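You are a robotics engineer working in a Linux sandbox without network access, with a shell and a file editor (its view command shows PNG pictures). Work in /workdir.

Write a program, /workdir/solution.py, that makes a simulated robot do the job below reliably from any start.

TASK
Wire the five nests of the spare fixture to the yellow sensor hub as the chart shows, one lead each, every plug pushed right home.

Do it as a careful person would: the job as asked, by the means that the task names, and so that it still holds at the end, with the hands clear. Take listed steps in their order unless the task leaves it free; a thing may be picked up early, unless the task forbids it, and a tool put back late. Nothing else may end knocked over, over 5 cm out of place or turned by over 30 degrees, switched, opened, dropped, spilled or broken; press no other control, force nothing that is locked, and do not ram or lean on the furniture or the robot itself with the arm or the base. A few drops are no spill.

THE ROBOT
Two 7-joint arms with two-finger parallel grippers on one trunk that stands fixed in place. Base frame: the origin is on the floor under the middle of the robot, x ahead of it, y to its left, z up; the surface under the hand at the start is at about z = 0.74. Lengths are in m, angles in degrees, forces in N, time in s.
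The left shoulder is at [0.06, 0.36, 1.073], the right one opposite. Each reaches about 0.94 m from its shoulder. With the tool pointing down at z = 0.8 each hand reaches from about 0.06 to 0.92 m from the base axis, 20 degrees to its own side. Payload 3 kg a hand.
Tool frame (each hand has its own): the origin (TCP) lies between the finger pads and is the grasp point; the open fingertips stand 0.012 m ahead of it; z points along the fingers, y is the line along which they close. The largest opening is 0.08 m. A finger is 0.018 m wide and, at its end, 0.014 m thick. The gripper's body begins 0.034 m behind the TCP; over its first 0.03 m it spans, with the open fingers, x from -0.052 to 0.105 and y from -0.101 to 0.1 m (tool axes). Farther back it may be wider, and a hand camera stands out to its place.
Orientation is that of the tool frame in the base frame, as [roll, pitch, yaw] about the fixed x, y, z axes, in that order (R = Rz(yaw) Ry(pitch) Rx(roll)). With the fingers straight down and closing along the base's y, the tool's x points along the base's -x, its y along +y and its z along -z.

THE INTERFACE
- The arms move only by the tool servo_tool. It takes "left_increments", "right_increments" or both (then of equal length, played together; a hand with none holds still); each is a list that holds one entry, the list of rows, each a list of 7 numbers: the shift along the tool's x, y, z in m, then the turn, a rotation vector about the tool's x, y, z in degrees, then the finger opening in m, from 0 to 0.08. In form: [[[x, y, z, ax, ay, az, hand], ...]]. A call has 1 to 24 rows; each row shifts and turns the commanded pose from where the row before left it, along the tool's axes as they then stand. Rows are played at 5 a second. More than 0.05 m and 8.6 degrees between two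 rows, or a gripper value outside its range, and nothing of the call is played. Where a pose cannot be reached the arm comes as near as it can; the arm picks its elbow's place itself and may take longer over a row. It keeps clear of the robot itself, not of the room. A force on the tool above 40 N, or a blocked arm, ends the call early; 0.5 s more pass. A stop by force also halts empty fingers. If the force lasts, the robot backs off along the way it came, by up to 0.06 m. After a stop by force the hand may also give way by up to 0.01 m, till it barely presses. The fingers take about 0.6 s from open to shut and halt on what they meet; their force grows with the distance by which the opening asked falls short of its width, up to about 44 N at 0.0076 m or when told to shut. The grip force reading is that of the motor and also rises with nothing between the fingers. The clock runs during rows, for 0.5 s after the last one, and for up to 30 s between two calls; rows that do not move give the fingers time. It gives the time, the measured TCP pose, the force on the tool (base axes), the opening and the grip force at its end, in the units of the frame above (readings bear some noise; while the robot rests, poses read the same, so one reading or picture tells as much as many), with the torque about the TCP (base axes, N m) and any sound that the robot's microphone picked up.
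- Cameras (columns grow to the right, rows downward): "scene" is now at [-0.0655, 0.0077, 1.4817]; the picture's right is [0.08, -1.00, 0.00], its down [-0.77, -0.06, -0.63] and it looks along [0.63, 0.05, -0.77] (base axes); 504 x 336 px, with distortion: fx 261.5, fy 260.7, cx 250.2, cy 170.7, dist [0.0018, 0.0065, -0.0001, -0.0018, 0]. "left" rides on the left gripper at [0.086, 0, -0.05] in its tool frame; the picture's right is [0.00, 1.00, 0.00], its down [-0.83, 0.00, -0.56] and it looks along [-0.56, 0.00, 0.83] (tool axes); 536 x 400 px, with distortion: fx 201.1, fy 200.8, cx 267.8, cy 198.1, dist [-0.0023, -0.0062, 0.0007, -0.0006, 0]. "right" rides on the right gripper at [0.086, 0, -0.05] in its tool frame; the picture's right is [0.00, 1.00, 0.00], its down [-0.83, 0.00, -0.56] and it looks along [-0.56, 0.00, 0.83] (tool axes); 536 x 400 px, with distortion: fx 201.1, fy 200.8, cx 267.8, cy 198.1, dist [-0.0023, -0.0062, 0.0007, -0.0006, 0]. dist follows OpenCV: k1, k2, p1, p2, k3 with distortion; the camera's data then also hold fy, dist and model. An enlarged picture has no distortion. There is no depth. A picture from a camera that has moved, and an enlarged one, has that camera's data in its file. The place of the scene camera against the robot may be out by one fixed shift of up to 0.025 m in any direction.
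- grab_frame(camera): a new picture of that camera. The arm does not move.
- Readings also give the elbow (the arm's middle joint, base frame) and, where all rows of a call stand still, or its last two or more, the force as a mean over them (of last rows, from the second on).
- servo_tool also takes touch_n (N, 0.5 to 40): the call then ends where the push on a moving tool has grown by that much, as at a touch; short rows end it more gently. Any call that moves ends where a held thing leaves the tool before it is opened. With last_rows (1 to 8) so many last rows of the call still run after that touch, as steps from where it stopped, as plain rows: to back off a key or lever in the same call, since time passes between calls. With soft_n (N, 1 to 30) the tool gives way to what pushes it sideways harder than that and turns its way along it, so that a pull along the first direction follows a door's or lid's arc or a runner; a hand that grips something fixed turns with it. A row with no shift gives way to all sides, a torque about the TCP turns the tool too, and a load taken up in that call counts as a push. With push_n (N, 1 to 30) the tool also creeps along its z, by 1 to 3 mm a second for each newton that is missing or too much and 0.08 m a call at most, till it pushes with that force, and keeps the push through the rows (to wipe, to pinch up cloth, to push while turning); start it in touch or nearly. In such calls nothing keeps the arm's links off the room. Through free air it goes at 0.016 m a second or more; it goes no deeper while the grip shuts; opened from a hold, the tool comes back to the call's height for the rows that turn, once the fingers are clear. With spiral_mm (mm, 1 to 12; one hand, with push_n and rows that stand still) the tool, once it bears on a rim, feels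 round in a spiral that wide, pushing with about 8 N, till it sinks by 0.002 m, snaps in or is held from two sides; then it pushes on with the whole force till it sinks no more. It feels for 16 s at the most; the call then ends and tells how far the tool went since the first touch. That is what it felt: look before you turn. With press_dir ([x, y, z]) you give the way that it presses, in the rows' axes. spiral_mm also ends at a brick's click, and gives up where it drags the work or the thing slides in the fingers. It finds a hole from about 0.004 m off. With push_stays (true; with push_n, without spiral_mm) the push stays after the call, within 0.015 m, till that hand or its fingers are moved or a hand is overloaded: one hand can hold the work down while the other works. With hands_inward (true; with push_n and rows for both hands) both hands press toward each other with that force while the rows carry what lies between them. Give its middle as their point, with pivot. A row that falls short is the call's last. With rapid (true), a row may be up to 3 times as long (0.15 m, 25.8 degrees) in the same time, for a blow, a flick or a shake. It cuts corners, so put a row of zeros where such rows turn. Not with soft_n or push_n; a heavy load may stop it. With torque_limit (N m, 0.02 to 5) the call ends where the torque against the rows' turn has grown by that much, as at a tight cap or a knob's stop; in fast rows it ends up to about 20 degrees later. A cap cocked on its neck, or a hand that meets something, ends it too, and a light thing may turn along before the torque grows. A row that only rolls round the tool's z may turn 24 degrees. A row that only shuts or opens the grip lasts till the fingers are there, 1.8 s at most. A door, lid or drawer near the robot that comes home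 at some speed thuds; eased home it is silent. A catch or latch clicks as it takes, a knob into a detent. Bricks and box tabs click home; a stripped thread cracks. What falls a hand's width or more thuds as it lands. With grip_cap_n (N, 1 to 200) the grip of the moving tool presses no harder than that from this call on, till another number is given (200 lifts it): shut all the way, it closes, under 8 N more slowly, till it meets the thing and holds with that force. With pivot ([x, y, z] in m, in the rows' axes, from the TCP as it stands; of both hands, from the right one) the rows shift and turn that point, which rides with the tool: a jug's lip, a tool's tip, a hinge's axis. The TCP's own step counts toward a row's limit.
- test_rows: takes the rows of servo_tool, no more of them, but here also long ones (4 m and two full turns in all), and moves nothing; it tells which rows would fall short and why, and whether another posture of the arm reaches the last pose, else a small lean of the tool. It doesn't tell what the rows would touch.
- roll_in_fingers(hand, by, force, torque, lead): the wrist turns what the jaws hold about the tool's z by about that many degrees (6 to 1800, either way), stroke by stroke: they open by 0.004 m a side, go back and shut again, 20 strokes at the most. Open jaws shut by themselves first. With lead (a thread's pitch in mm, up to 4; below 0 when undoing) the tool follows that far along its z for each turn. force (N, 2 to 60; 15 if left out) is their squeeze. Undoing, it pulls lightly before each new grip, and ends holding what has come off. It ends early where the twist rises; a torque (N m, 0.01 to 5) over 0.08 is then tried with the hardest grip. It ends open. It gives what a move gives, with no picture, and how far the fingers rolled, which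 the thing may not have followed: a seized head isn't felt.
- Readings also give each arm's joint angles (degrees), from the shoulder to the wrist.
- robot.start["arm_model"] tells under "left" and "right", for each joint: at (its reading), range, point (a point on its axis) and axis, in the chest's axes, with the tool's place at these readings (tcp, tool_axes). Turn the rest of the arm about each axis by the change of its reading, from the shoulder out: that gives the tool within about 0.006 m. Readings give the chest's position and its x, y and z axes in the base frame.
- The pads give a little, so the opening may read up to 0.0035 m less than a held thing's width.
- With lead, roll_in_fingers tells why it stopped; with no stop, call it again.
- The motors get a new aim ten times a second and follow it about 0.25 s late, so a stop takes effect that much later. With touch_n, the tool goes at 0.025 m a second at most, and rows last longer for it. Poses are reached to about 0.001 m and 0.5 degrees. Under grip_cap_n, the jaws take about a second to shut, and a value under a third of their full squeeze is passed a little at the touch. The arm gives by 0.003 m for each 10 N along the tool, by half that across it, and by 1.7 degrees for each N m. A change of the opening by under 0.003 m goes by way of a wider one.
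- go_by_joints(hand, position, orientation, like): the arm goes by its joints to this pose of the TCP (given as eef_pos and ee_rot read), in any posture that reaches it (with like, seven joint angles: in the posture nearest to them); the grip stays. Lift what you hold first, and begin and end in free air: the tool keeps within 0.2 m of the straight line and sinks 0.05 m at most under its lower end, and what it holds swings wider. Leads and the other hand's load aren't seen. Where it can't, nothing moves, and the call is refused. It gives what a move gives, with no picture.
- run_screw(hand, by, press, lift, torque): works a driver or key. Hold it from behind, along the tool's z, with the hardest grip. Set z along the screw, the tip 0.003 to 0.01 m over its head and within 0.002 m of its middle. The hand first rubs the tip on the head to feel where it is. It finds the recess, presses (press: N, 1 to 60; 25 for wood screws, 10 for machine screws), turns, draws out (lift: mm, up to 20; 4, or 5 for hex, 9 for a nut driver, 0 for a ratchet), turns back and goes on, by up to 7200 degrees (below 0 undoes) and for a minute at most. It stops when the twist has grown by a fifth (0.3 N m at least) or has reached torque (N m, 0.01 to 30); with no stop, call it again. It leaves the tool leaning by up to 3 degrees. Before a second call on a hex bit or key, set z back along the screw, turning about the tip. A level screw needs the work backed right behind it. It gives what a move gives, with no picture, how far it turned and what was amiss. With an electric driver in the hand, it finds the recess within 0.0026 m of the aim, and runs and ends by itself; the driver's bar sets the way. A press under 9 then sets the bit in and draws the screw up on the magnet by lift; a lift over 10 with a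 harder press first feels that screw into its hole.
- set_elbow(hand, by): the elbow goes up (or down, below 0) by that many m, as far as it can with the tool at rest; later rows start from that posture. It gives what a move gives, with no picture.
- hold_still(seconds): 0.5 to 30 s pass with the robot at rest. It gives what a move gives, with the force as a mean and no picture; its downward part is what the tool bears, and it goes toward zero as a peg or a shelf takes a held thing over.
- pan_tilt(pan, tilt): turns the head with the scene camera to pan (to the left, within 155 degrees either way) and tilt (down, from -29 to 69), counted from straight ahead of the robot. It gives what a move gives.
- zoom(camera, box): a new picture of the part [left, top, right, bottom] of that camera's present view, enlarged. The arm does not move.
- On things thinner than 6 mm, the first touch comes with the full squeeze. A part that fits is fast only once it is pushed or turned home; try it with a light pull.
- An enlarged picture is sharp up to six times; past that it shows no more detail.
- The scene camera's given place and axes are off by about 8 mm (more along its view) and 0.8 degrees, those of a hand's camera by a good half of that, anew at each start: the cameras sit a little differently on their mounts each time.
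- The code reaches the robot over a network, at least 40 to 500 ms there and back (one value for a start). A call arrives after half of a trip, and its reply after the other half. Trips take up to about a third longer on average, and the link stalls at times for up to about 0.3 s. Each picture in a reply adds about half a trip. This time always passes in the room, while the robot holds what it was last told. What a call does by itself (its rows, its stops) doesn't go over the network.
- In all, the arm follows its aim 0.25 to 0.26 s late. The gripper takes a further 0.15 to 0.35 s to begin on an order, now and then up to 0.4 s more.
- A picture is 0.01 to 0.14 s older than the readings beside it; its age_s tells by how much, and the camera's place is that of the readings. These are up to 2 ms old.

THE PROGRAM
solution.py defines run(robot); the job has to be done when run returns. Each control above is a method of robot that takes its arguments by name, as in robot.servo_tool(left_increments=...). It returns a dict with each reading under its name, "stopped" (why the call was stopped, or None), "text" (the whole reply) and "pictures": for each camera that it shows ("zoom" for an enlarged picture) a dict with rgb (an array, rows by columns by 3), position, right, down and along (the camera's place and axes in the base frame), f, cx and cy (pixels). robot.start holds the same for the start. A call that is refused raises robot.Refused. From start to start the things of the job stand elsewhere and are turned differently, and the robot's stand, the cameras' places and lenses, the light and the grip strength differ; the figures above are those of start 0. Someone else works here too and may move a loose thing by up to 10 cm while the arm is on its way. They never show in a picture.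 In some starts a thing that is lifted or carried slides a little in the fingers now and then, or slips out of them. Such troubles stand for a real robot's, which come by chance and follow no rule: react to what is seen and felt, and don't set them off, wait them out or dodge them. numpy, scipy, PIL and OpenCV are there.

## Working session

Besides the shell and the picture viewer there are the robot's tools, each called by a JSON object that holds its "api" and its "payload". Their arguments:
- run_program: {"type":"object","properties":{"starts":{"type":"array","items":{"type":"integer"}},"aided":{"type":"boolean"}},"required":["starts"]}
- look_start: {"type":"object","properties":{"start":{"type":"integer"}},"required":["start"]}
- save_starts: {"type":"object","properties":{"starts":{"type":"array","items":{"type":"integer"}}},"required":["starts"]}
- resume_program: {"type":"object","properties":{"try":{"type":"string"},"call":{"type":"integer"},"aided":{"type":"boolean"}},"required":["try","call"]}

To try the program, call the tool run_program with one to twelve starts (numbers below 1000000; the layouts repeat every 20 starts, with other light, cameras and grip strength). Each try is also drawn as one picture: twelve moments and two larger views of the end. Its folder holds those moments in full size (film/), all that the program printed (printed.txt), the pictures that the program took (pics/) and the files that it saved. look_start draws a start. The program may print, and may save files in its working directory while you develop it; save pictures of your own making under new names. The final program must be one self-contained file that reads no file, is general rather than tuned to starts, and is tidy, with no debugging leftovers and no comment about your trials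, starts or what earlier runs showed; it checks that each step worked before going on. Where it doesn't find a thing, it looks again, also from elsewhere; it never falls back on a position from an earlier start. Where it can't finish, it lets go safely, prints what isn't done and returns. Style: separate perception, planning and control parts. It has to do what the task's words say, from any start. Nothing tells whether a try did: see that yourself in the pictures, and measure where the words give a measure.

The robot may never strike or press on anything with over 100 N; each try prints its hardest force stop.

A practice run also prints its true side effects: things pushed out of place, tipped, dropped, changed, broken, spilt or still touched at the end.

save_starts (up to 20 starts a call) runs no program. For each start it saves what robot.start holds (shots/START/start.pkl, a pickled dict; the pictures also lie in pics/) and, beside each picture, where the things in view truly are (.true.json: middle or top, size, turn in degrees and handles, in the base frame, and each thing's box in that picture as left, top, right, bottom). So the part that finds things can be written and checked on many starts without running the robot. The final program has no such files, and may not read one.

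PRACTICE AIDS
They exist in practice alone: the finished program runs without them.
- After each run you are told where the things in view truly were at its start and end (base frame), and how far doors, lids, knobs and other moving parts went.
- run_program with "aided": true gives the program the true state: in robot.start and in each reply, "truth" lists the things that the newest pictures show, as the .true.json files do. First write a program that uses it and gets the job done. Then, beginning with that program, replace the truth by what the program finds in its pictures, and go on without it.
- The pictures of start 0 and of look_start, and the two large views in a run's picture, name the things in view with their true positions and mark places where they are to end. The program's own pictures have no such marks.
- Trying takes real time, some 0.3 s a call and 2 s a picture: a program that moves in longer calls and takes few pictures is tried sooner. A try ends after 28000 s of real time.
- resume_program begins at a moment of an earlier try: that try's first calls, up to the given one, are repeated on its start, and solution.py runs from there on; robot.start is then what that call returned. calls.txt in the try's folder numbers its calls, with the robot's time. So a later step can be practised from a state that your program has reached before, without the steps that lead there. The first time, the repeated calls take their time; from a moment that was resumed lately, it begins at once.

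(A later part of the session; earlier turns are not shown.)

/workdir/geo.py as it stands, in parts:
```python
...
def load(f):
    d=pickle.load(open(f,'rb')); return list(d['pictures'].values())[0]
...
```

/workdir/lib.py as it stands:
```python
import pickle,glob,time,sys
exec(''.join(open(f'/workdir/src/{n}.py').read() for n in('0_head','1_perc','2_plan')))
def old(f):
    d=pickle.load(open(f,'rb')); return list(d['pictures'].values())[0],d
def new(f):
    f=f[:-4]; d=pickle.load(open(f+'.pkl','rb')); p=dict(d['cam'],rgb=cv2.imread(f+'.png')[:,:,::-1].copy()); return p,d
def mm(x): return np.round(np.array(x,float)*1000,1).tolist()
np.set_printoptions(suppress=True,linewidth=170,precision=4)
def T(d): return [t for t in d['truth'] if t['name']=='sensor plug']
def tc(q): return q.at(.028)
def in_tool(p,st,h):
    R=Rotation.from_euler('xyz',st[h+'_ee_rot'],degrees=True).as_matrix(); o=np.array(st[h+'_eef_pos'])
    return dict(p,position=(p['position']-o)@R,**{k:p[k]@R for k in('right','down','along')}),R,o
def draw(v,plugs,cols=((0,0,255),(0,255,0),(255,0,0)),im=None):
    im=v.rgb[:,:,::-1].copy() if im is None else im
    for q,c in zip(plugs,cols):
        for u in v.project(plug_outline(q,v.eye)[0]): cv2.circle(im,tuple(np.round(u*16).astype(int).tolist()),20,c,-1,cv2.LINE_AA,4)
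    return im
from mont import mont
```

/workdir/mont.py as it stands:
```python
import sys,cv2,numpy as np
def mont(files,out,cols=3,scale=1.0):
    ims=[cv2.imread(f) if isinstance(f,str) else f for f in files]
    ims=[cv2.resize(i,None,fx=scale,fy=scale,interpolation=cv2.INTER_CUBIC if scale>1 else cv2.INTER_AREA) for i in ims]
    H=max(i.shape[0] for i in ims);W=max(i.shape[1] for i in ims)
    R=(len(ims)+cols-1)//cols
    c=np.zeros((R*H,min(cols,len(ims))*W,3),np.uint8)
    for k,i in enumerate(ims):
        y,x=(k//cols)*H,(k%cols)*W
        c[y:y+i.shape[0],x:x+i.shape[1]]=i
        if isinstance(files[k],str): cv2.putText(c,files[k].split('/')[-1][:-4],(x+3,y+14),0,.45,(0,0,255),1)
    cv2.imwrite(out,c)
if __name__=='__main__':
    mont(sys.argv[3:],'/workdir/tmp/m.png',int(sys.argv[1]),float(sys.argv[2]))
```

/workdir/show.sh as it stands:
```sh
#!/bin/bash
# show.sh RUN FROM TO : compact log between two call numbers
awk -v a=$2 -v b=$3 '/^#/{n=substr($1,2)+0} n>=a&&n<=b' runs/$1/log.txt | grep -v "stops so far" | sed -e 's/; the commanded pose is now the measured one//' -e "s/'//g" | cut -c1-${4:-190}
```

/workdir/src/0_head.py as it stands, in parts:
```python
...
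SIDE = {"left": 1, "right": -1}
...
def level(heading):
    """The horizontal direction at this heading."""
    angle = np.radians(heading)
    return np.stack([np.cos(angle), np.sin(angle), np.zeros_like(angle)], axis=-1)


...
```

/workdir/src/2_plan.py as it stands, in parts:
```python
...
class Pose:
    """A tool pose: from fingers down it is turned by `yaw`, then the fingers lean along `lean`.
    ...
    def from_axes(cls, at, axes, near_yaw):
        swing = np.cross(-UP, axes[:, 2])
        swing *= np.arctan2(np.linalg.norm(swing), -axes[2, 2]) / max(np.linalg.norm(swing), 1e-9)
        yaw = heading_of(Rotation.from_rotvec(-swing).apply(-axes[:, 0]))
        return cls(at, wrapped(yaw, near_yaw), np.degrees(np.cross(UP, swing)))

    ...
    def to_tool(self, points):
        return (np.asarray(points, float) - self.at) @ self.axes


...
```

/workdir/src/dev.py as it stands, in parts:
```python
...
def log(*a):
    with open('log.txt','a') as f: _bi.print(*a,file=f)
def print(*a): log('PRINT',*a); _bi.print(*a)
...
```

```bash
cd /workdir && for f in runs/023_*/log.txt; do grep -B1 "hand out of reach" $f | grep -v '^--' | paste - - | sed -E "s/^#[0-9]+ t[0-9.]+ //; s/ (\{.*\})? ?[LR][0-9]+ \[.*\(row [0-9]+: / /; s/; short.*//; s/\(1 is at the shoulder\)//" | sort | uniq -c | sed "s|^|${f:5:11}|"; done; grep -B2 -A2 "passed its limit" runs/023_start70/log.txt | cut -c1-180; grep -n "PRINT" runs/023_start62/log.txt | cut -c1-90 | head -12
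```

```text
023_start62     27 catch/glide joint 1 at its end 
023_start70     51 catch/glide joint 1 at its end 
023_start71     60 catch/glide joint 1 at its end 
023_start71      1 lay_down/park/rise/glide joint 1 at its end 
023_start77     60 catch/glide joint 1 at its end 
023_start77      3 g/survey/measure_sockets/glide the arm is stretched
023_start77      1 lay_down/park/rise/glide joint 1 at its end 
#718 t1601.3 pick/take_plug/close_on_table/glide {'touch_n': 3} R13 [473,-466,757] F[-1,0,1] g28.4 J[112,-34,-138,142,-65,24,31]
#719 t1604.2 pick/take_plug/close_on_table/glide {'touch_n': 3} R17 [472,-466,752] F[0,-1,0] g28.4 J[113,-34,-139,142,-66,24,32]
   TEXT stopped in row 11 (right hand): the force on the tool passed its limit at 40 N (the readings are from after the stop); the commanded pose is now the measured one
#722 t1607.8 pick/take_plug/close_on_table/glide  R2 [472,-466,752] F[0,0,-1] g28.4 J[113,-34,-139,142,-66,24,32]
#723 t1609.6 pick/take_plug/close_on_table/grip  R3 [472,-466,752] F[0,-1,0] g13.8 J[113,-34,-139,142,-66,24,32]
330:PRINT nest 1 to hub D: the caught plug does not lie well in the fingers
357:PRINT nest 1 to hub D: the caught plug does not lie well in the fingers
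381:PRINT nest 1 to hub D: the caught plug does not lie well in the fingers
555:PRINT nest 5 to hub C: a move ended early: out of reach
568:PRINT nest 5 to hub C: a move ended early: out of reach
581:PRINT nest 5 to hub C: a move ended early: out of reach
630:PRINT nest 5 to hub C: a move ended early: out of reach
643:PRINT nest 5 to hub C: a move ended early: out of reach
656:PRINT nest 5 to hub C: a move ended early: out of reach
706:PRINT nest 5 to hub C: the caught plug does not lie well in the fingers
713:PRINT nest 5 to hub C: no plug hangs at the station
720:PRINT nest 5 to hub C: no plug hangs at the station
```

```bash
cd /workdir && for s in 62 70 76 69; do echo == $s; grep -B4 "PRINT.*does not lie well" runs/023_start$s/log.txt | grep -E "catch/grip|HELD" | sed -E "s/F\[[^]]*\]//; s/J\[.*//" | paste - - - | cut -c1-250; done
```

```text
== 62
#456 t910.8 catch/grip  R3 [527,-220,1065]  g0.0 	 HELD 0458 right None true [-0.5, 19.0, 17.0] tilt 10	#459 t914.0 catch/grip  R3 [527,-220,1065]  g79.6 
#501 t969.5 catch/grip  R3 [526,-221,1064]  g0.0 	 HELD 0503 right None true [-0.7, 19.5, 15.9] tilt 10	#504 t972.7 catch/grip  R3 [526,-221,1064]  g80.0 
#541 t1022.7 catch/grip  R3 [529,-228,1063]  g14.0 	 HELD 0543 right [9.8, -0.2, 11.7] slant 54.8 tilt 17 true [10.3, -0.7, 11.4] tilt 18	#544 t1026.2 catch/grip  R3 [529,-228,1063]  g80.1 
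#962 t1916.6 catch/grip  R3 [602,215,1072]  g0.0 	 HELD 0964 right None true [-20.5, -16.6, 18.5] tilt 23	#965 t1919.9 catch/grip  R3 [602,215,1072]  g80.1 
== 70
#227 t491.8 catch/grip  L3 [506,341,895]  g0.0 	 HELD 0229 left [-1.8, 1.0, 11.9] slant 15.8 tilt 9 true [21.7, 54.2, 140.0] tilt 90	#230 t495.6 catch/grip  L3 [506,341,895]  g80.0 
#244 t518.1 catch/grip  L3 [508,303,890]  g0.0 	 HELD 0246 left [7.1, -0.4, 13.2] slant 6.8 tilt 28 true [86.1, 55.0, 105.4] tilt 90	#247 t521.9 catch/grip  L3 [508,303,890]  g80.1 
#283 t578.9 catch/grip  L3 [507,363,903]  g0.0 	 HELD 0285 left [19.6, 0.6, 0.5] slant 9.3 tilt 29 true [53.6, 52.4, 146.0] tilt 90	#286 t582.6 catch/grip  L3 [507,363,903]  g79.6 
== 76
#642 t1386.4 catch/grip  L3 [484,-255,1014]  g13.3 	 HELD 0644 left [0.6, 1.4, 21.5] slant 26.3 tilt 27 true [1.8, 0.5, 21.7] tilt 26	#645 t1390.5 catch/grip  L3 [484,-255,1014]  g80.1 
#671 t1425.6 catch/grip  L3 [484,-256,1013]  g13.5 	 HELD 0673 left [1.0, 1.1, 20.3] slant 26.9 tilt 28 true [1.7, 0.4, 21.2] tilt 27	#674 t1429.5 catch/grip  L3 [484,-256,1013]  g79.8 
#784 t1651.9 catch/grip  L3 [483,-299,1045]  g13.7 	 HELD 0786 left [5.8, 0.4, 20.8] slant 29.1 tilt 12 true [5.3, -0.4, 21.8] tilt 13	#787 t1655.9 catch/grip  L3 [483,-299,1045]  g79.8 
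== 69
#123 t234.2 catch/grip  R3 [547,-250,1031]  g13.7 	 HELD 0125 right [-3.6, -0.6, 17.6] slant 25.0 tilt 10 true [-4.1, -0.9, 17.5] tilt 9	#126 t237.7 catch/grip  R3 [547,-250,1031]  g80.5 
```

```bash
cd /workdir && ./show.sh 023_start70 190 232 210 | sed -E "s/ J\[[^]]*\]//g"; python3 mont.py 4 0.85 $(ls runs/023_start70/p/*png | awk -F/ '{n=substr($4,1,4)+0} n>=170&&n<=230' | head -12)
```

```text
#190 t428.3 catch/glide  R8 [501,280,988] F[0,0,0] g32.1
#191 t430.0 catch/grip  R3 [501,280,988] F[0,0,1] g14.2
 HELD 0193 right [7.2, 1.0, 12.6] slant 29.4 tilt 11 true [7.1, 0.4, 12.7] tilt 11
#195 t438.1 hand_over/glide  L21 [482,432,1212] F[0,0,0] g13.7 R21 [483,170,1210] F[0,0,-2] g3.3
#196 t443.2 hand_over/glide  L22 [434,283,1083] F[4,4,15] g13.7 R22 [511,333,1432] F[-3,-4,-16] g2.7
#197 t445.3 hand_over/grip  L3 [434,283,1083] F[-1,-1,0] g25.7
#199 t449.3 hand_over/grip  L3 [434,283,1083] F[1,1,0] g80.1
#201 t453.5 catch/glide  L11 [498,444,1024] F[0,0,0] g80.1
 HANG 0203 [500.6, 319.6, 918.0] err[-22.3, -16.5, -162.0] ax[0.04, -0.02] exp[501.0, 322.5, 974.4] 
#204 t458.1 catch/glide  L7 [509,394,944] F[0,-1,1] g80.1
 HANG 0206 None []
 HANG 0208 [506.8, 348.5, 886.9] err[-26.1, 27.4, 138.9] ax[0.13, -0.12] 
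 HANG 0210 [507.6, 351.3, 885.3] err[-25.3, 30.0, 137.3] ax[0.16, -0.28] 
 HANG 0212 [507.5, 320.2, 886.4] err[-25.4, -1.0, 138.4] ax[0.14, -0.2] 
 HANG 0214 [507.2, 364.3, 893.7] err[-25.6, 43.0, 145.7] ax[0.15, -0.27] 
 HANG 0216 [506.8, 363.3, 887.8] err[-26.1, 42.5, 139.8] ax[0.09, 0.2] 
 HANG 0218 [519.8, 349.8, 891.1] err[-12.8, 29.2, 143.3] ax[0.37, 0.46] 
 HANG 0220 [505.8, 346.7, 883.5] err[-27.2, 26.2, 135.6] ax[0.03, 0.46] 
 HANG 0222 [507.2, 343.6, 885.1] err[-25.6, 22.5, 137.1] ax[0.14, -0.05] 
 HANG 0224 [505.4, 346.6, 883.4] err[-27.5, 26.1, 135.5] ax[0.05, 0.46] 
#225 t487.2 catch/glide  L10 [527,344,893] F[1,1,1] g80.1
#226 t490.0 catch/glide  L8 [506,341,895] F[-1,0,1] g31.8
#227 t491.8 catch/grip  L3 [506,341,895] F[0,0,1] g0.0
 HELD 0229 left [-1.8, 1.0, 11.9] slant 15.8 tilt 9 true [21.7, 54.2, 140.0] tilt 90
#230 t495.6 catch/grip  L3 [506,341,895] F[0,0,0] g80.0
PRINT nest 2 to hub A: the caught plug does not lie well in the fingers
#232 t499.1 catch/glide  L7 [500,444,1025] F[0,0,0] g80.0
 HANG 0234 [502.3, 336.2, 926.0] err[12.4, 23.2, -154.0] ax[0.07, -0.04] exp[501.0, 322.5, 974.4] 
```

View /workdir/tmp/m.png

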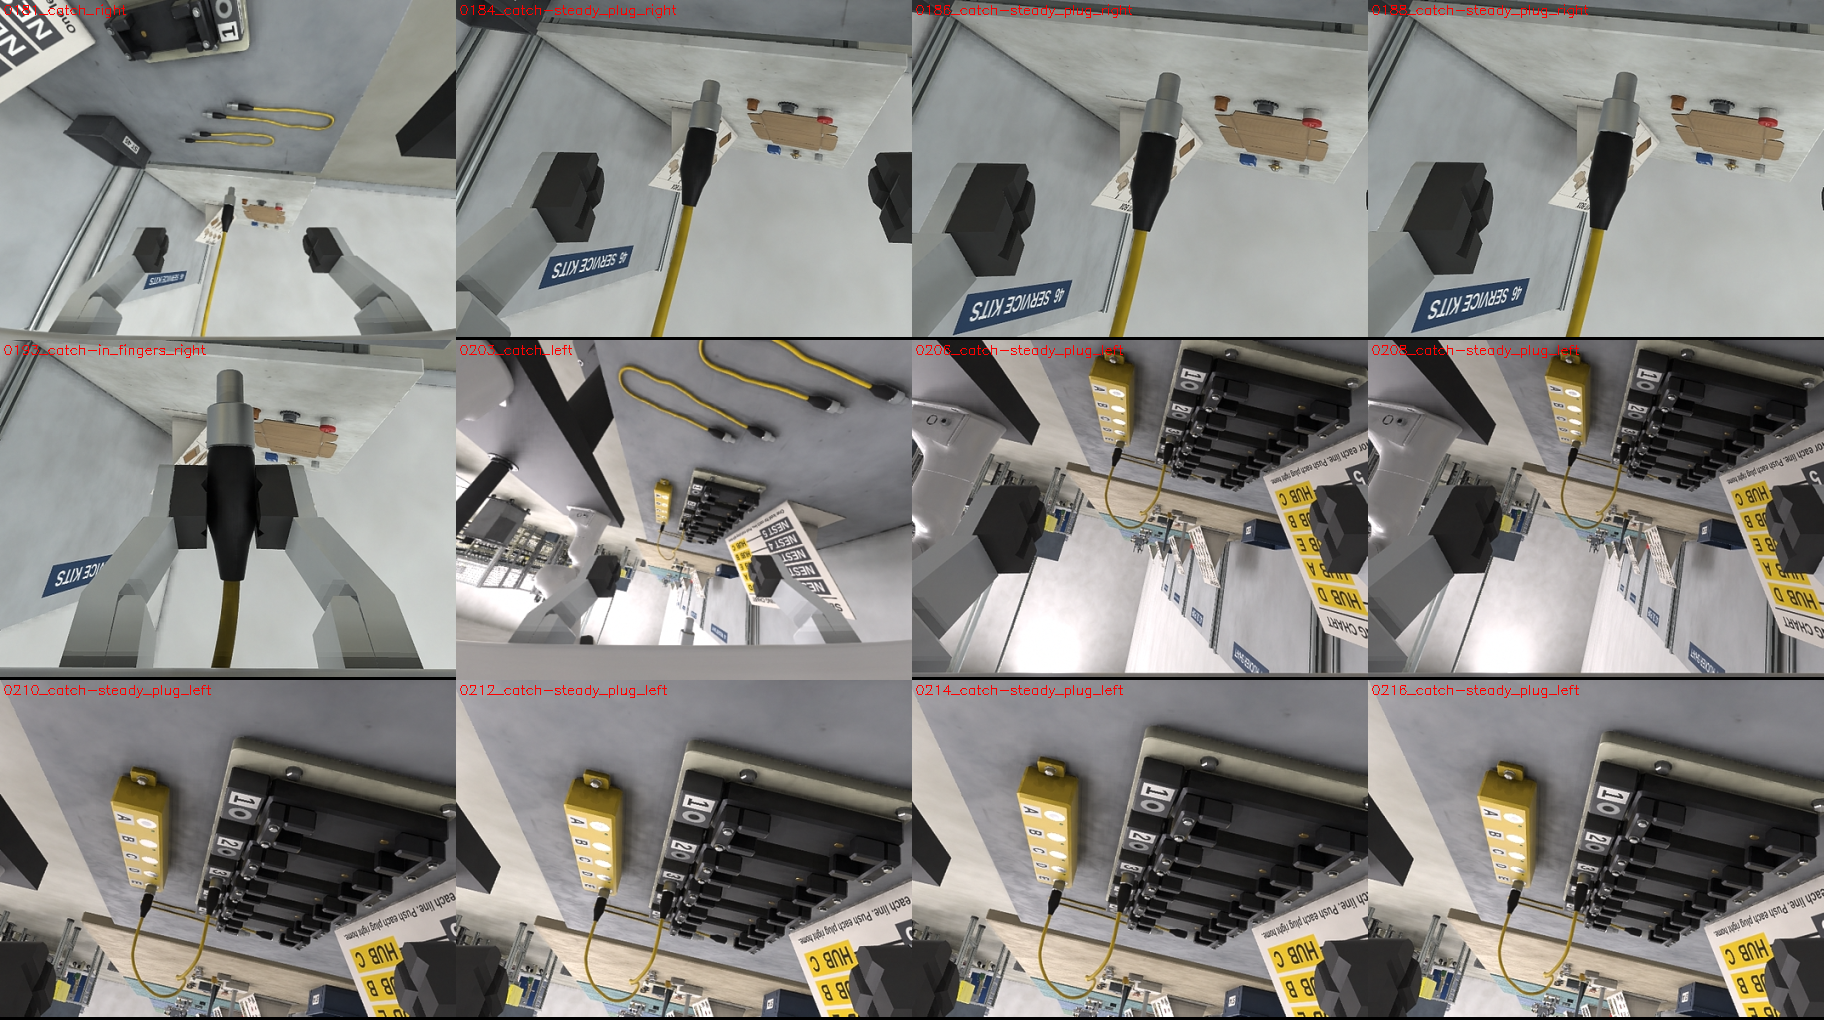

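```bash
cd /workdir && ./show.sh 023_start62 395 460 190 | sed -E "s/ J\[[^]]*\]//g" | grep -v "^#4[34][0-9].*rest"; echo ...;  ./show.sh 023_start62 900 990 170 | sed -E "s/ J\[[^]]*\]//g" | grep -E "LYING|grip|PRINT|exp|None|lift|hold_up"
```

```text
#395 t788.0 plug_in/withdraw/park/glide  L23 [452,499,1094] F[0,0,0] g80.2
#397 t790.1 pick/park/glide  L2 [450,500,1100] F[0,-1,-1] g80.2 R2 [450,-500,1100] F[-1,0,0] g79.5
 LYING 0399 5 of 1 [[640, 214] h92 err[53.3, 63.8, -1.0], [590, 143] h24 err[4.1, -8.4, -1.1], [631, 219] h149 err[43.4, 67.8, -1.0], [663, 242] h84 err[76.7, 91.5, -1.0], [635, 196] h-150 e
 LYING 0399 1 of 2 [[802, -238] h16 err[9.1, -3.0, -1.0]]
#400 t797.0 pick/take_plug/glide  R20 [810,-237,1025] F[0,-1,0] g79.5
#401 t799.2 pick/take_plug/glide  R8 [810,-236,857] F[-1,0,-1] g79.5
 LYING 0403 2 of 2 [[839, -183] h17 err[-1.1, 0.4, -1.3], [791, -235] h15 err[-1.6, -0.0, -1.1]]
#404 t802.6 pick/take_plug/close_on_table/glide  R3 [834,-188,815] F[0,-1,1] g29.6
#405 t804.0 pick/take_plug/close_on_table/glide  R4 [835,-188,776] F[-1,0,-1] g29.6
#407 t808.1 pick/take_plug/close_on_table/glide {touch_n: 3} R12 [832,-188,761] F[0,1,0] g29.6
#408 t811.0 pick/take_plug/close_on_table/glide {touch_n: 3} R17 [833,-188,756] F[0,0,1] g29.6
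   TEXT stopped in row 11 (right hand): touch
#411 t814.2 pick/take_plug/close_on_table/glide  R2 [832,-188,757] F[0,0,0] g29.6
#412 t815.8 pick/take_plug/close_on_table/grip  R3 [833,-188,757] F[1,0,0] g13.2
#414 t822.0 pick/lift/glide {touch_n: 5} R11 [831,-188,857] F[0,0,0] g13.2
#415 t829.9 pick/lift/glide {touch_n: 5} R17 [754,-187,998] F[0,0,0] g13.2
#416 t837.7 pick/lift/glide {touch_n: 5} R17 [676,-187,1139] F[0,2,0] g13.2
#417 t845.5 pick/lift/glide {touch_n: 5} R17 [599,-188,1280] F[0,0,0] g13.2
#419 t847.7 hold_up/park/glide  L2 [450,500,1100] F[1,0,0] g80.2
#420 t852.0 hold_up/glide  R18 [605,-197,1441] F[0,0,0] g13.2
#421 t855.3 catch/glide  L13 [504,204,1063] F[0,0,0] g80.2
#422 t858.5 catch/glide  L13 [558,-90,1025] F[0,1,0] g80.2
 HANG 0424 [616.0, -220.4, 988.4] err[1.0, -3.3, -0.6] ax[-0.0, 0.05] exp[597.9, -206.8, 974.4] 
#425 t862.2 catch/glide  L5 [582,-154,1015] F[-1,-1,-1] g80.2
 HANG 0427 [615.0, -217.0, 989.3] err[-0.0, 0.0, 0.3] ax[0.0, 0.04] 
 HANG 0429 [614.9, -216.7, 989.4] err[-0.1, 0.4, 0.4] ax[0.01, 0.03] 
 HANG 0431 [614.9, -216.7, 989.4] err[-0.1, 0.3, 0.4] ax[0.01, 0.03] 
#432 t869.2 catch/glide  L9 [592,-221,1001] F[0,0,0] g80.2
#433 t872.0 catch/glide  L8 [615,-217,1001] F[-1,0,-1] g32.0
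#434 t873.6 catch/grip  L3 [615,-217,1001] F[0,0,0] g14.1
 HELD 0436 left [6.9, -0.1, 12.2] slant 27.7 tilt 10 true [6.3, 0.1, 12.8] tilt 10
#438 t881.2 hand_over/glide  L21 [580,-98,1209] F[0,0,1] g14.1 R21 [579,-359,1210] F[1,0,0] g13.2
#439 t886.2 hand_over/glide  L22 [606,-258,1439] F[0,0,0] g14.1 R22 [531,-207,1078] F[-2,-1,0] g13.2
#440 t887.9 hand_over/grip  R3 [530,-207,1078] F[0,1,0] g25.3
#442 t892.1 hand_over/grip  R3 [530,-207,1078] F[0,0,1] g80.0
#444 t896.0 catch/glide  R11 [530,-328,1107] F[-1,0,0] g80.0
 HANG 0446 [531.0, -213.5, 1053.1] err[0.2, 7.4, -0.9] ax[0.18, -0.07] exp[529.9, -205.8, 1055.5] 
#447 t899.4 catch/glide  R4 [540,-288,1079] F[0,0,-1] g80.0
 HANG 0449 [529.3, -221.3, 1054.6] err[-0.5, 0.6, 0.6] ax[0.16, -0.17] 
 HANG 0451 [529.6, -221.0, 1054.7] err[-1.2, 0.8, 0.7] ax[0.16, -0.16] 
 HANG 0453 [529.6, -221.1, 1054.6] err[-1.2, 0.8, 0.7] ax[0.16, -0.16] 
#454 t906.4 catch/glide  R9 [549,-224,1066] F[0,0,0] g80.0
#455 t909.2 catch/glide  R8 [527,-220,1065] F[-1,1,0] g31.9
#456 t910.8 catch/grip  R3 [527,-220,1065] F[0,0,0] g0.0
 HELD 0458 right None true [-0.5, 19.0, 17.0] tilt 10
#459 t914.0 catch/grip  R3 [527,-220,1065] F[0,-1,0] g79.6
PRINT nest 1 to hub D: the caught plug does not lie well in the fingers
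...
PRINT nest 5 to hub C: a move ended early: out of reach
#913 t1808.9 lay_down/put_down/grip  L3 [513,450,756] F[0,0,-1] g29.5
 LYING 0921 4 of 2 [[508, 458] h175 err[4.9, 4.2, -1.1], [778, 404] h65 err[9.8, 3.9, -1.1], [597, 139] h-3 err[-19.6, 36.7, -43.0], [664, 209] h-160 err[45.2, 13.2, -43.
 LYING 0921 0 of 0 []
 LYING 0925 1 of 1 [[768, 400] h65 err[-0.5, 0.0, -1.2]]
#934 t1848.5 pick/take_plug/close_on_table/grip  L3 [766,394,752] F[0,0,0] g13.6
#936 t1854.7 pick/lift/glide {touch_n: 5} L11 [765,394,852] F[0,0,-1] g13.6
#937 t1865.5 pick/lift/glide {touch_n: 5} L23 [680,392,1066] F[0,-1,-1] g13.6
#938 t1876.3 pick/lift/glide {touch_n: 5} L23 [598,392,1280] F[1,0,1] g13.6
#940 t1878.4 hold_up/park/glide  R2 [450,-500,1100] F[-1,-1,0] g79.5
#941 t1882.0 hold_up/glide  L15 [601,295,1360] F[0,-1,-1] g13.6
#942 t1885.6 hold_up/glide  L15 [604,198,1441] F[-1,1,-1] g13.6
 HANG 0946 None [([0.604, 0.21, 1.061], 24)]
 HANG 0949 None [([0.604, 0.21, 1.061], 24)]
 HANG 0952 [612.9, 237.6, 1059.8] err[9.0, 27.6, -2.2] ax[0.08, -0.04] exp[597.9, 206.8, 974.4] 
#962 t1916.6 catch/grip  R3 [602,215,1072] F[0,0,0] g0.0
 HELD 0964 right None true [-20.5, -16.6, 18.5] tilt 23
#965 t1919.9 catch/grip  R3 [602,215,1072] F[0,0,0] g80.1
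PRINT nest 5 to hub C: the caught plug does not lie well in the fingers
 HANG 0969 None [([0.595, 0.198, 1.06], 26)]
 HANG 0972 None [([0.594, 0.199, 1.061], 26)]
 HANG 0975 None [([0.605, 0.211, 1.061], 24)]
PRINT nest 5 to hub C: no plug hangs at the station
 HANG 0979 None [([0.605, 0.211, 1.061], 24)]
 HANG 0982 None [([0.605, 0.211, 1.061], 24)]
 HANG 0985 None [([0.605, 0.211, 1.061], 24)]
PRINT nest 5 to hub C: no plug hangs at the station
```

```bash
cd /workdir && ls runs/023_start62/p/*png | awk -F/ '{n=substr($4,1,4)+0} (n>=446&&n<=458)||(n>=946&&n<=972)' | tr '\n' ' ' | sed 's|runs/023_start62/p/||g'; python3 mont.py 4 0.85 runs/023_start62/p/{0446,0453,0458,0543,0760,0946,0952,0964,0969}*png runs/023_start62/film/{09,10,11}*png
```

```text
0446_catch_right.png 0449_catch-steady_plug_right.png 0451_catch-steady_plug_right.png 0453_catch-steady_plug_right.png 0458_catch-in_fingers_right.png 0946_catch_right.png 0949_catch_right.png 0952_catch_right.png 0955_catch-steady_plug_right.png 0957_catch-steady_plug_right.png 0959_catch-steady_plug_right.png 0964_catch-in_fingers_right.png 0969_catch_right.png 0972_catch_right.png 
```

View /workdir/tmp/m.png

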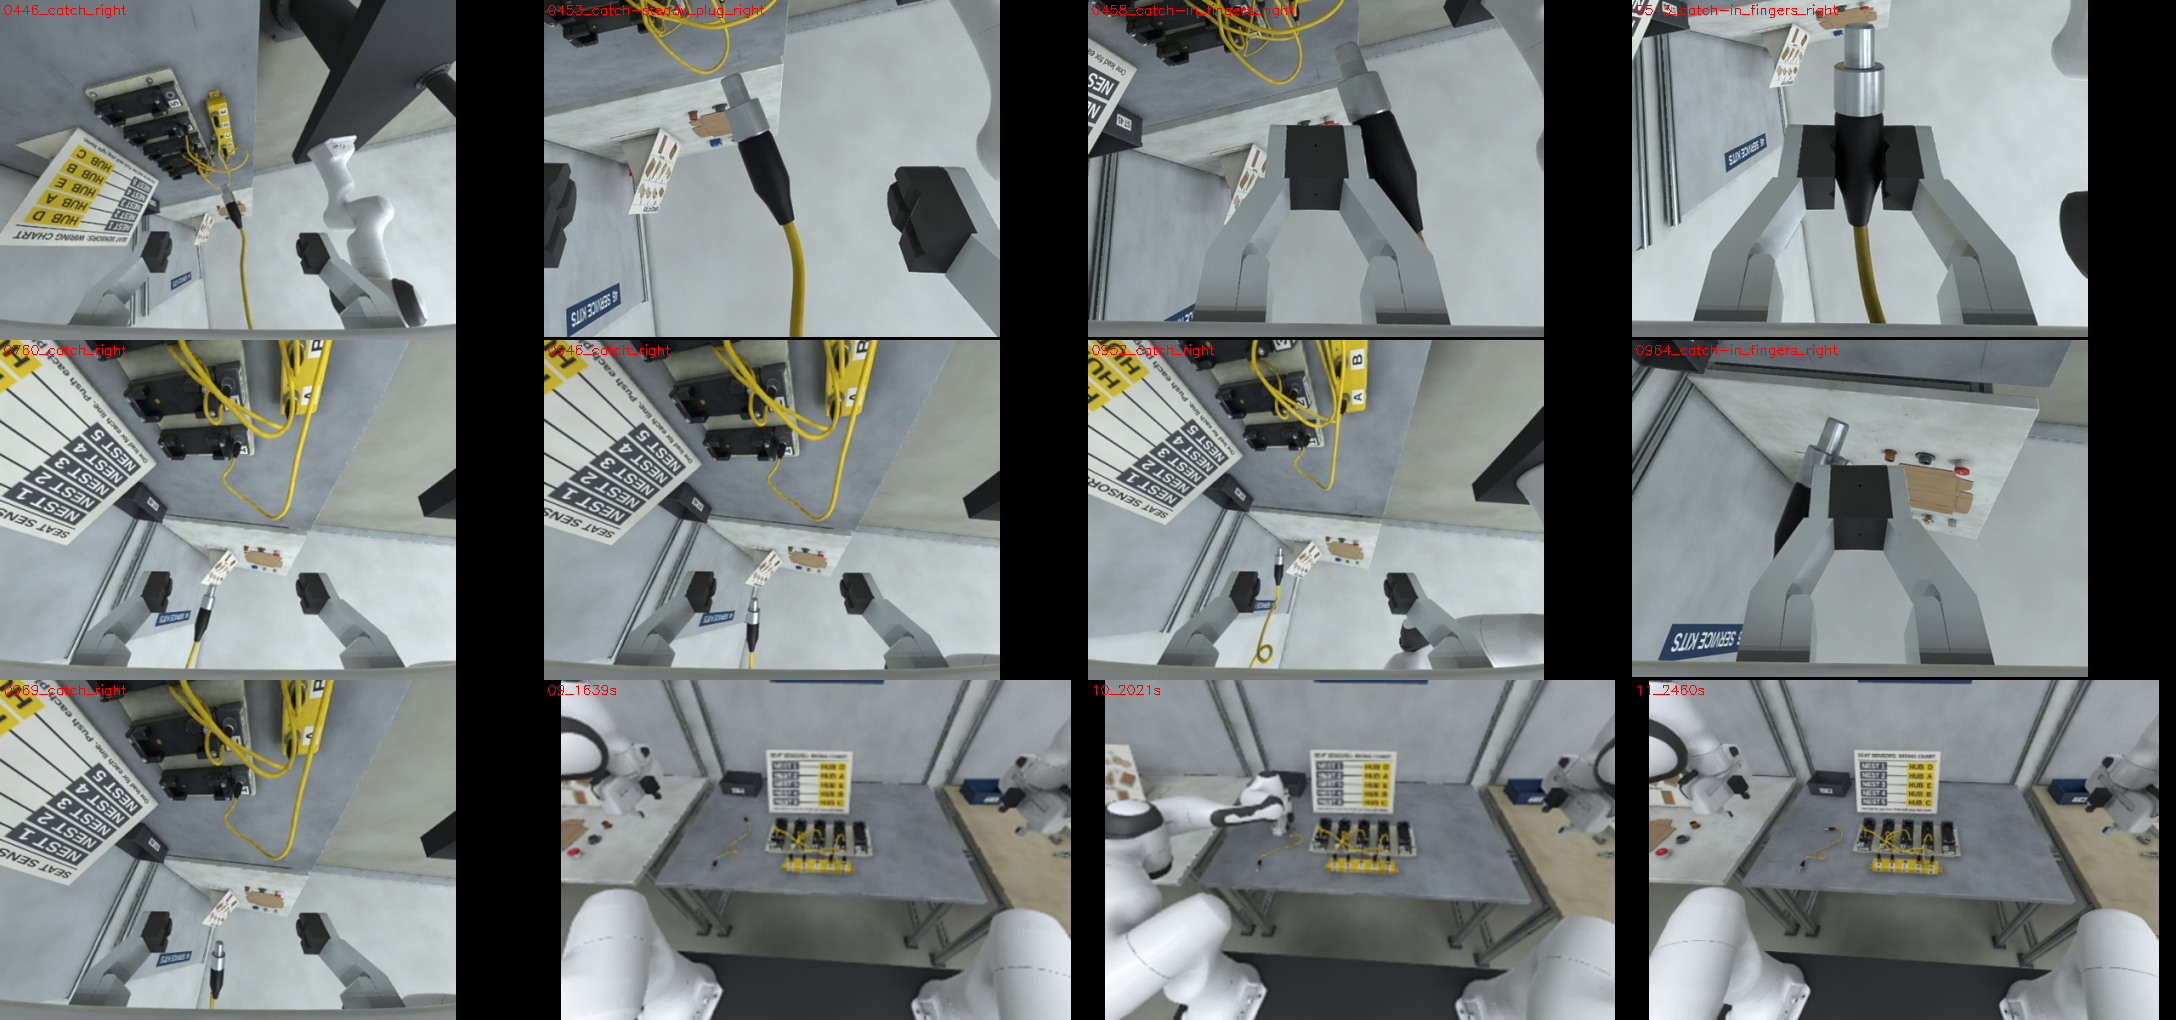

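```bash
cd /workdir && cat > t15.py <<'E'
from lib import *
rows=[]
for f in sorted(glob.glob('runs/02[01234]_*/p/*catch-in_fingers*pkl')):
    run=f.split('/p/')[0]; n=int(f.split('/p/')[1][:4]); h=f[:-4].split('_')[-1]
    L=open(run+'/log.txt').read().split('\n')
    i=[k for k,l in enumerate(L) if l.startswith(f' HELD {n:04d}')][0]
    hang=[l for l in L[max(i-22,0):i] if l.startswith(' HANG') and 'ax[' in l and 'exp' not in l][-3:]
    if not hang: continue
    ax=np.median([eval(l.split('ax')[1]) for l in hang],0)
    d=pickle.load(open(f,'rb')); st=d['state']; R=Rotation.from_euler('xyz',st[h+'_ee_rot'],degrees=True).as_matrix()
    P=Pose.from_axes(st[h+'_eef_pos'],R,-80*SIDE[h]); yaw=-80*SIDE[h]
    ahead=level(yaw); side=np.sign(P.lean@level(yaw+90)); across=side*level(yaw+90)
    tilt=np.degrees(np.arcsin(ax@ahead[:2])); lat=np.degrees(np.arcsin(ax@across[:2]))
    t=min(T(d),key=lambda t:np.linalg.norm(t['centre']-P.at)); q=P.to_tool(t['centre'])*1000
    sl=L[i].split('slant ')[1].split()[0] if 'slant' in L[i] else 'nan'
    bad=any('does not lie well' in l for l in L[i+1:i+3])
    rows.append((tilt,lat,P.lean@ahead,*q,float(sl),st[h+'_finger_gap']*1000,bad,run[5:]+f'/{n}',side*SIDE[h],t['tilt']))
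rows.sort()
A=np.array([r[:9] for r in rows],float); print(len(A),A[:,8].sum())
for lo,hi in((-40,-10),(-10,-6),(-6,-3),(-3,0),(0,3),(3,6),(6,10),(10,40)):
    m=(A[:,0]>=lo)&(A[:,0]<hi); g=m&(A[:,8]==0)
    print(lo,hi,m.sum(),int(A[m,8].sum()),'x',A[g,3].mean().round(1),A[g,3].std().round(1),'z',A[g,5].mean().round(1),A[g,5].std().round(1),'slant',A[g,6].mean().round(1),A[g,6].std().round(1))
for r in rows:
    if r[8] or abs(r[0])>9 or abs(r[1])>9: print(np.round(r[:8]).tolist(),*r[8:])
E
python3 t15.py
```

```text
305 22.0
-40 -10 7 3 x 3.0 2.4 z 12.0 1.3 slant 27.4 1.8
-10 -6 20 3 x 4.5 3.1 z 12.6 1.4 slant 26.3 2.3
-6 -3 38 1 x 4.9 2.1 z 12.9 1.5 slant 26.0 2.5
-3 0 157 9 x 5.8 1.4 z 12.9 1.5 slant 27.2 2.0
0 3 47 1 x 5.5 2.0 z 13.6 1.7 slant 27.0 1.9
3 6 9 1 x 4.5 2.5 z 15.1 1.8 slant 27.1 1.4
6 10 6 1 x 4.9 2.6 z 14.2 1.8 slant 26.6 3.1
10 40 21 3 x 4.6 2.0 z 14.0 2.0 slant 26.0 1.6
[-26.0, -7.0, 18.0, 22.0, 54.0, 140.0, 16.0, 0.0] True 023_start70/229 -1.0 90
[-21.0, 7.0, 18.0, -21.0, -17.0, 18.0, nan, 0.0] True 023_start62/964 1.0 23
[-21.0, -9.0, 18.0, -20.0, -2.0, 19.0, 5.0, 0.0] True 020_start38/100 1.0 14
[-13.0, 9.0, 18.0, -0.0, -0.0, 12.0, 30.0, 14.0] False 023_start66/76 -1.0 18
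[-11.0, -7.0, 18.0, 4.0, 0.0, 13.0, 28.0, 14.0] False 020_start38/117 1.0 16
[-11.0, 17.0, 18.0, 2.0, -1.0, 13.0, 25.0, 14.0] False 020_start38/233 -1.0 15
[-11.0, 13.0, 18.0, 6.0, -1.0, 10.0, 27.0, 14.0] False 020_start21/185 -1.0 18
[-9.0, 17.0, 19.0, 10.0, 0.0, 12.0, 30.0, 14.0] False 020_start31/361 -1.0 18
[-8.0, -11.0, 21.0, -1.0, 19.0, 16.0, nan, 0.0] True 023_start62/503 -1.0 10
[-7.0, -11.0, 21.0, -1.0, 19.0, 17.0, nan, 0.0] True 023_start62/458 -1.0 10
[-7.0, -11.0, 41.0, 10.0, -1.0, 11.0, 55.0, 14.0] True 023_start62/543 -1.0 18
[-4.0, -12.0, 25.0, 10.0, 1.0, 13.0, 32.0, 14.0] False 020_start21/224 1.0 14
[-4.0, -22.0, 24.0, 5.0, 0.0, 15.0, 25.0, 14.0] False 023_start69/768 1.0 10
[-3.0, -10.0, 26.0, 5.0, -1.0, 14.0, 28.0, 14.0] False 020_start22/786 1.0 13
[-3.0, 4.0, 26.0, -9.0, -0.0, 15.0, 27.0, 14.0] True 020_start22/104 -1.0 3
[-2.0, -16.0, 27.0, 13.0, 1.0, 9.0, 40.0, 14.0] True 020_start21/207 1.0 16
[-2.0, 2.0, 27.0, -22.0, 3.0, 23.0, 51.0, 0.0] True 020_start39/334 -1.0 2
[-2.0, 1.0, 29.0, -42.0, -8.0, 51.0, -17.0, 0.0] True 020_start31/720 -1.0 3
[-2.0, 1.0, 29.0, -42.0, -6.0, 51.0, 2.0, 0.0] True 020_start31/737 -1.0 3
[-2.0, 1.0, 29.0, -42.0, -8.0, 52.0, -14.0, 0.0] True 020_start31/703 -1.0 3
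[-1.0, -11.0, 29.0, 8.0, -0.0, 12.0, 28.0, 14.0] False 020_start31/185 1.0 10
[-0.0, -1.0, 29.0, -48.0, -7.0, 56.0, 17.0, 0.0] True 020_start31/564 -1.0 2
[-0.0, -1.0, 29.0, -47.0, -8.0, 57.0, nan, 0.0] True 020_start31/581 -1.0 2
[-0.0, -1.0, 29.0, -47.0, -7.0, 56.0, nan, 0.0] True 020_start31/598 -1.0 2
[-0.0, 24.0, 29.0, 5.0, -0.0, 22.0, 29.0, 14.0] True 023_start76/786 -1.0 13
[0.0, 23.0, 29.0, 4.0, 0.0, 19.0, 30.0, 14.0] False 023_start76/803 -1.0 11
[0.0, 18.0, 29.0, 4.0, 0.0, 14.0, 31.0, 14.0] False 023_start69/1048 -1.0 13
[1.0, 4.0, 30.0, -4.0, -1.0, 17.0, 25.0, 14.0] True 023_start69/125 -1.0 9
[3.0, 1.0, 32.0, 86.0, 55.0, 105.0, 7.0, 0.0] True 023_start70/246 -1.0 90
[6.0, -12.0, 35.0, 5.0, 1.0, 18.0, 27.0, 13.0] False 020_start28/823 -1.0 13
[7.0, 2.0, 36.0, 54.0, 52.0, 146.0, 9.0, 0.0] True 023_start70/285 -1.0 90
[9.0, -15.0, 38.0, 1.0, 0.0, 15.0, 22.0, 14.0] False 023_start62/625 1.0 17
[9.0, -7.0, 38.0, 3.0, -0.0, 16.0, 26.0, 14.0] False 020_start22/764 -1.0 15
[12.0, 15.0, 41.0, 1.0, -1.0, 17.0, 24.0, 14.0] False 023_start69/1026 -1.0 19
[17.0, 1.0, 46.0, 2.0, 0.0, 15.0, 26.0, 14.0] False 023_start76/712 1.0 22
[18.0, -19.0, 48.0, 9.0, -1.0, 14.0, 30.0, 14.0] False 020_start31/426 1.0 20
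[20.0, 20.0, 50.0, 3.0, -0.0, 16.0, 27.0, 14.0] False 020_start37/229 1.0 25
[20.0, 23.0, 51.0, 5.0, -0.0, 12.0, 24.0, 14.0] False 020_start37/296 1.0 27
[20.0, 24.0, 52.0, 3.0, -0.0, 15.0, 26.0, 14.0] False 020_start37/361 1.0 26
[20.0, 25.0, 52.0, 6.0, -0.0, 14.0, 27.0, 14.0] False 020_start37/428 1.0 27
[20.0, 25.0, 52.0, 5.0, -0.0, 14.0, 26.0, 14.0] False 020_start37/590 1.0 28
[21.0, 26.0, 52.0, 5.0, -1.0, 14.0, 26.0, 14.0] False 020_start37/495 1.0 27
[21.0, 26.0, 53.0, 5.0, -0.0, 14.0, 25.0, 14.0] False 020_start37/807 1.0 29
[22.0, 25.0, 53.0, 2.0, -0.0, 16.0, 26.0, 14.0] False 020_start37/668 1.0 29
[22.0, 26.0, 53.0, 6.0, 0.0, 13.0, 25.0, 14.0] False 020_start37/972 1.0 29
[22.0, 26.0, 53.0, 4.0, -0.0, 17.0, 27.0, 14.0] False 020_start37/735 1.0 29
[22.0, -2.0, 52.0, 2.0, 1.0, 22.0, 26.0, 13.0] True 023_start76/644 -1.0 26
[23.0, 27.0, 56.0, 7.0, -0.0, 11.0, 26.0, 14.0] False 020_start37/882 1.0 31
[24.0, -2.0, 53.0, 1.0, 0.0, 17.0, 28.0, 14.0] False 023_start76/690 -1.0 27
[25.0, -2.0, 53.0, 2.0, 0.0, 21.0, 27.0, 14.0] True 023_start76/673 -1.0 27
[25.0, -3.0, 54.0, 6.0, -0.0, 11.0, 24.0, 14.0] False 023_start69/742 -1.0 29
[26.0, -19.0, 56.0, 18.0, -1.0, 9.0, 36.0, 13.0] True 020_start28/862 1.0 23
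[26.0, -18.0, 56.0, 6.0, -0.0, 12.0, 28.0, 14.0] False 020_start28/879 1.0 30
[32.0, -5.0, 58.0, 6.0, 0.0, 12.0, 24.0, 14.0] False 020_start24/578 1.0 36
```

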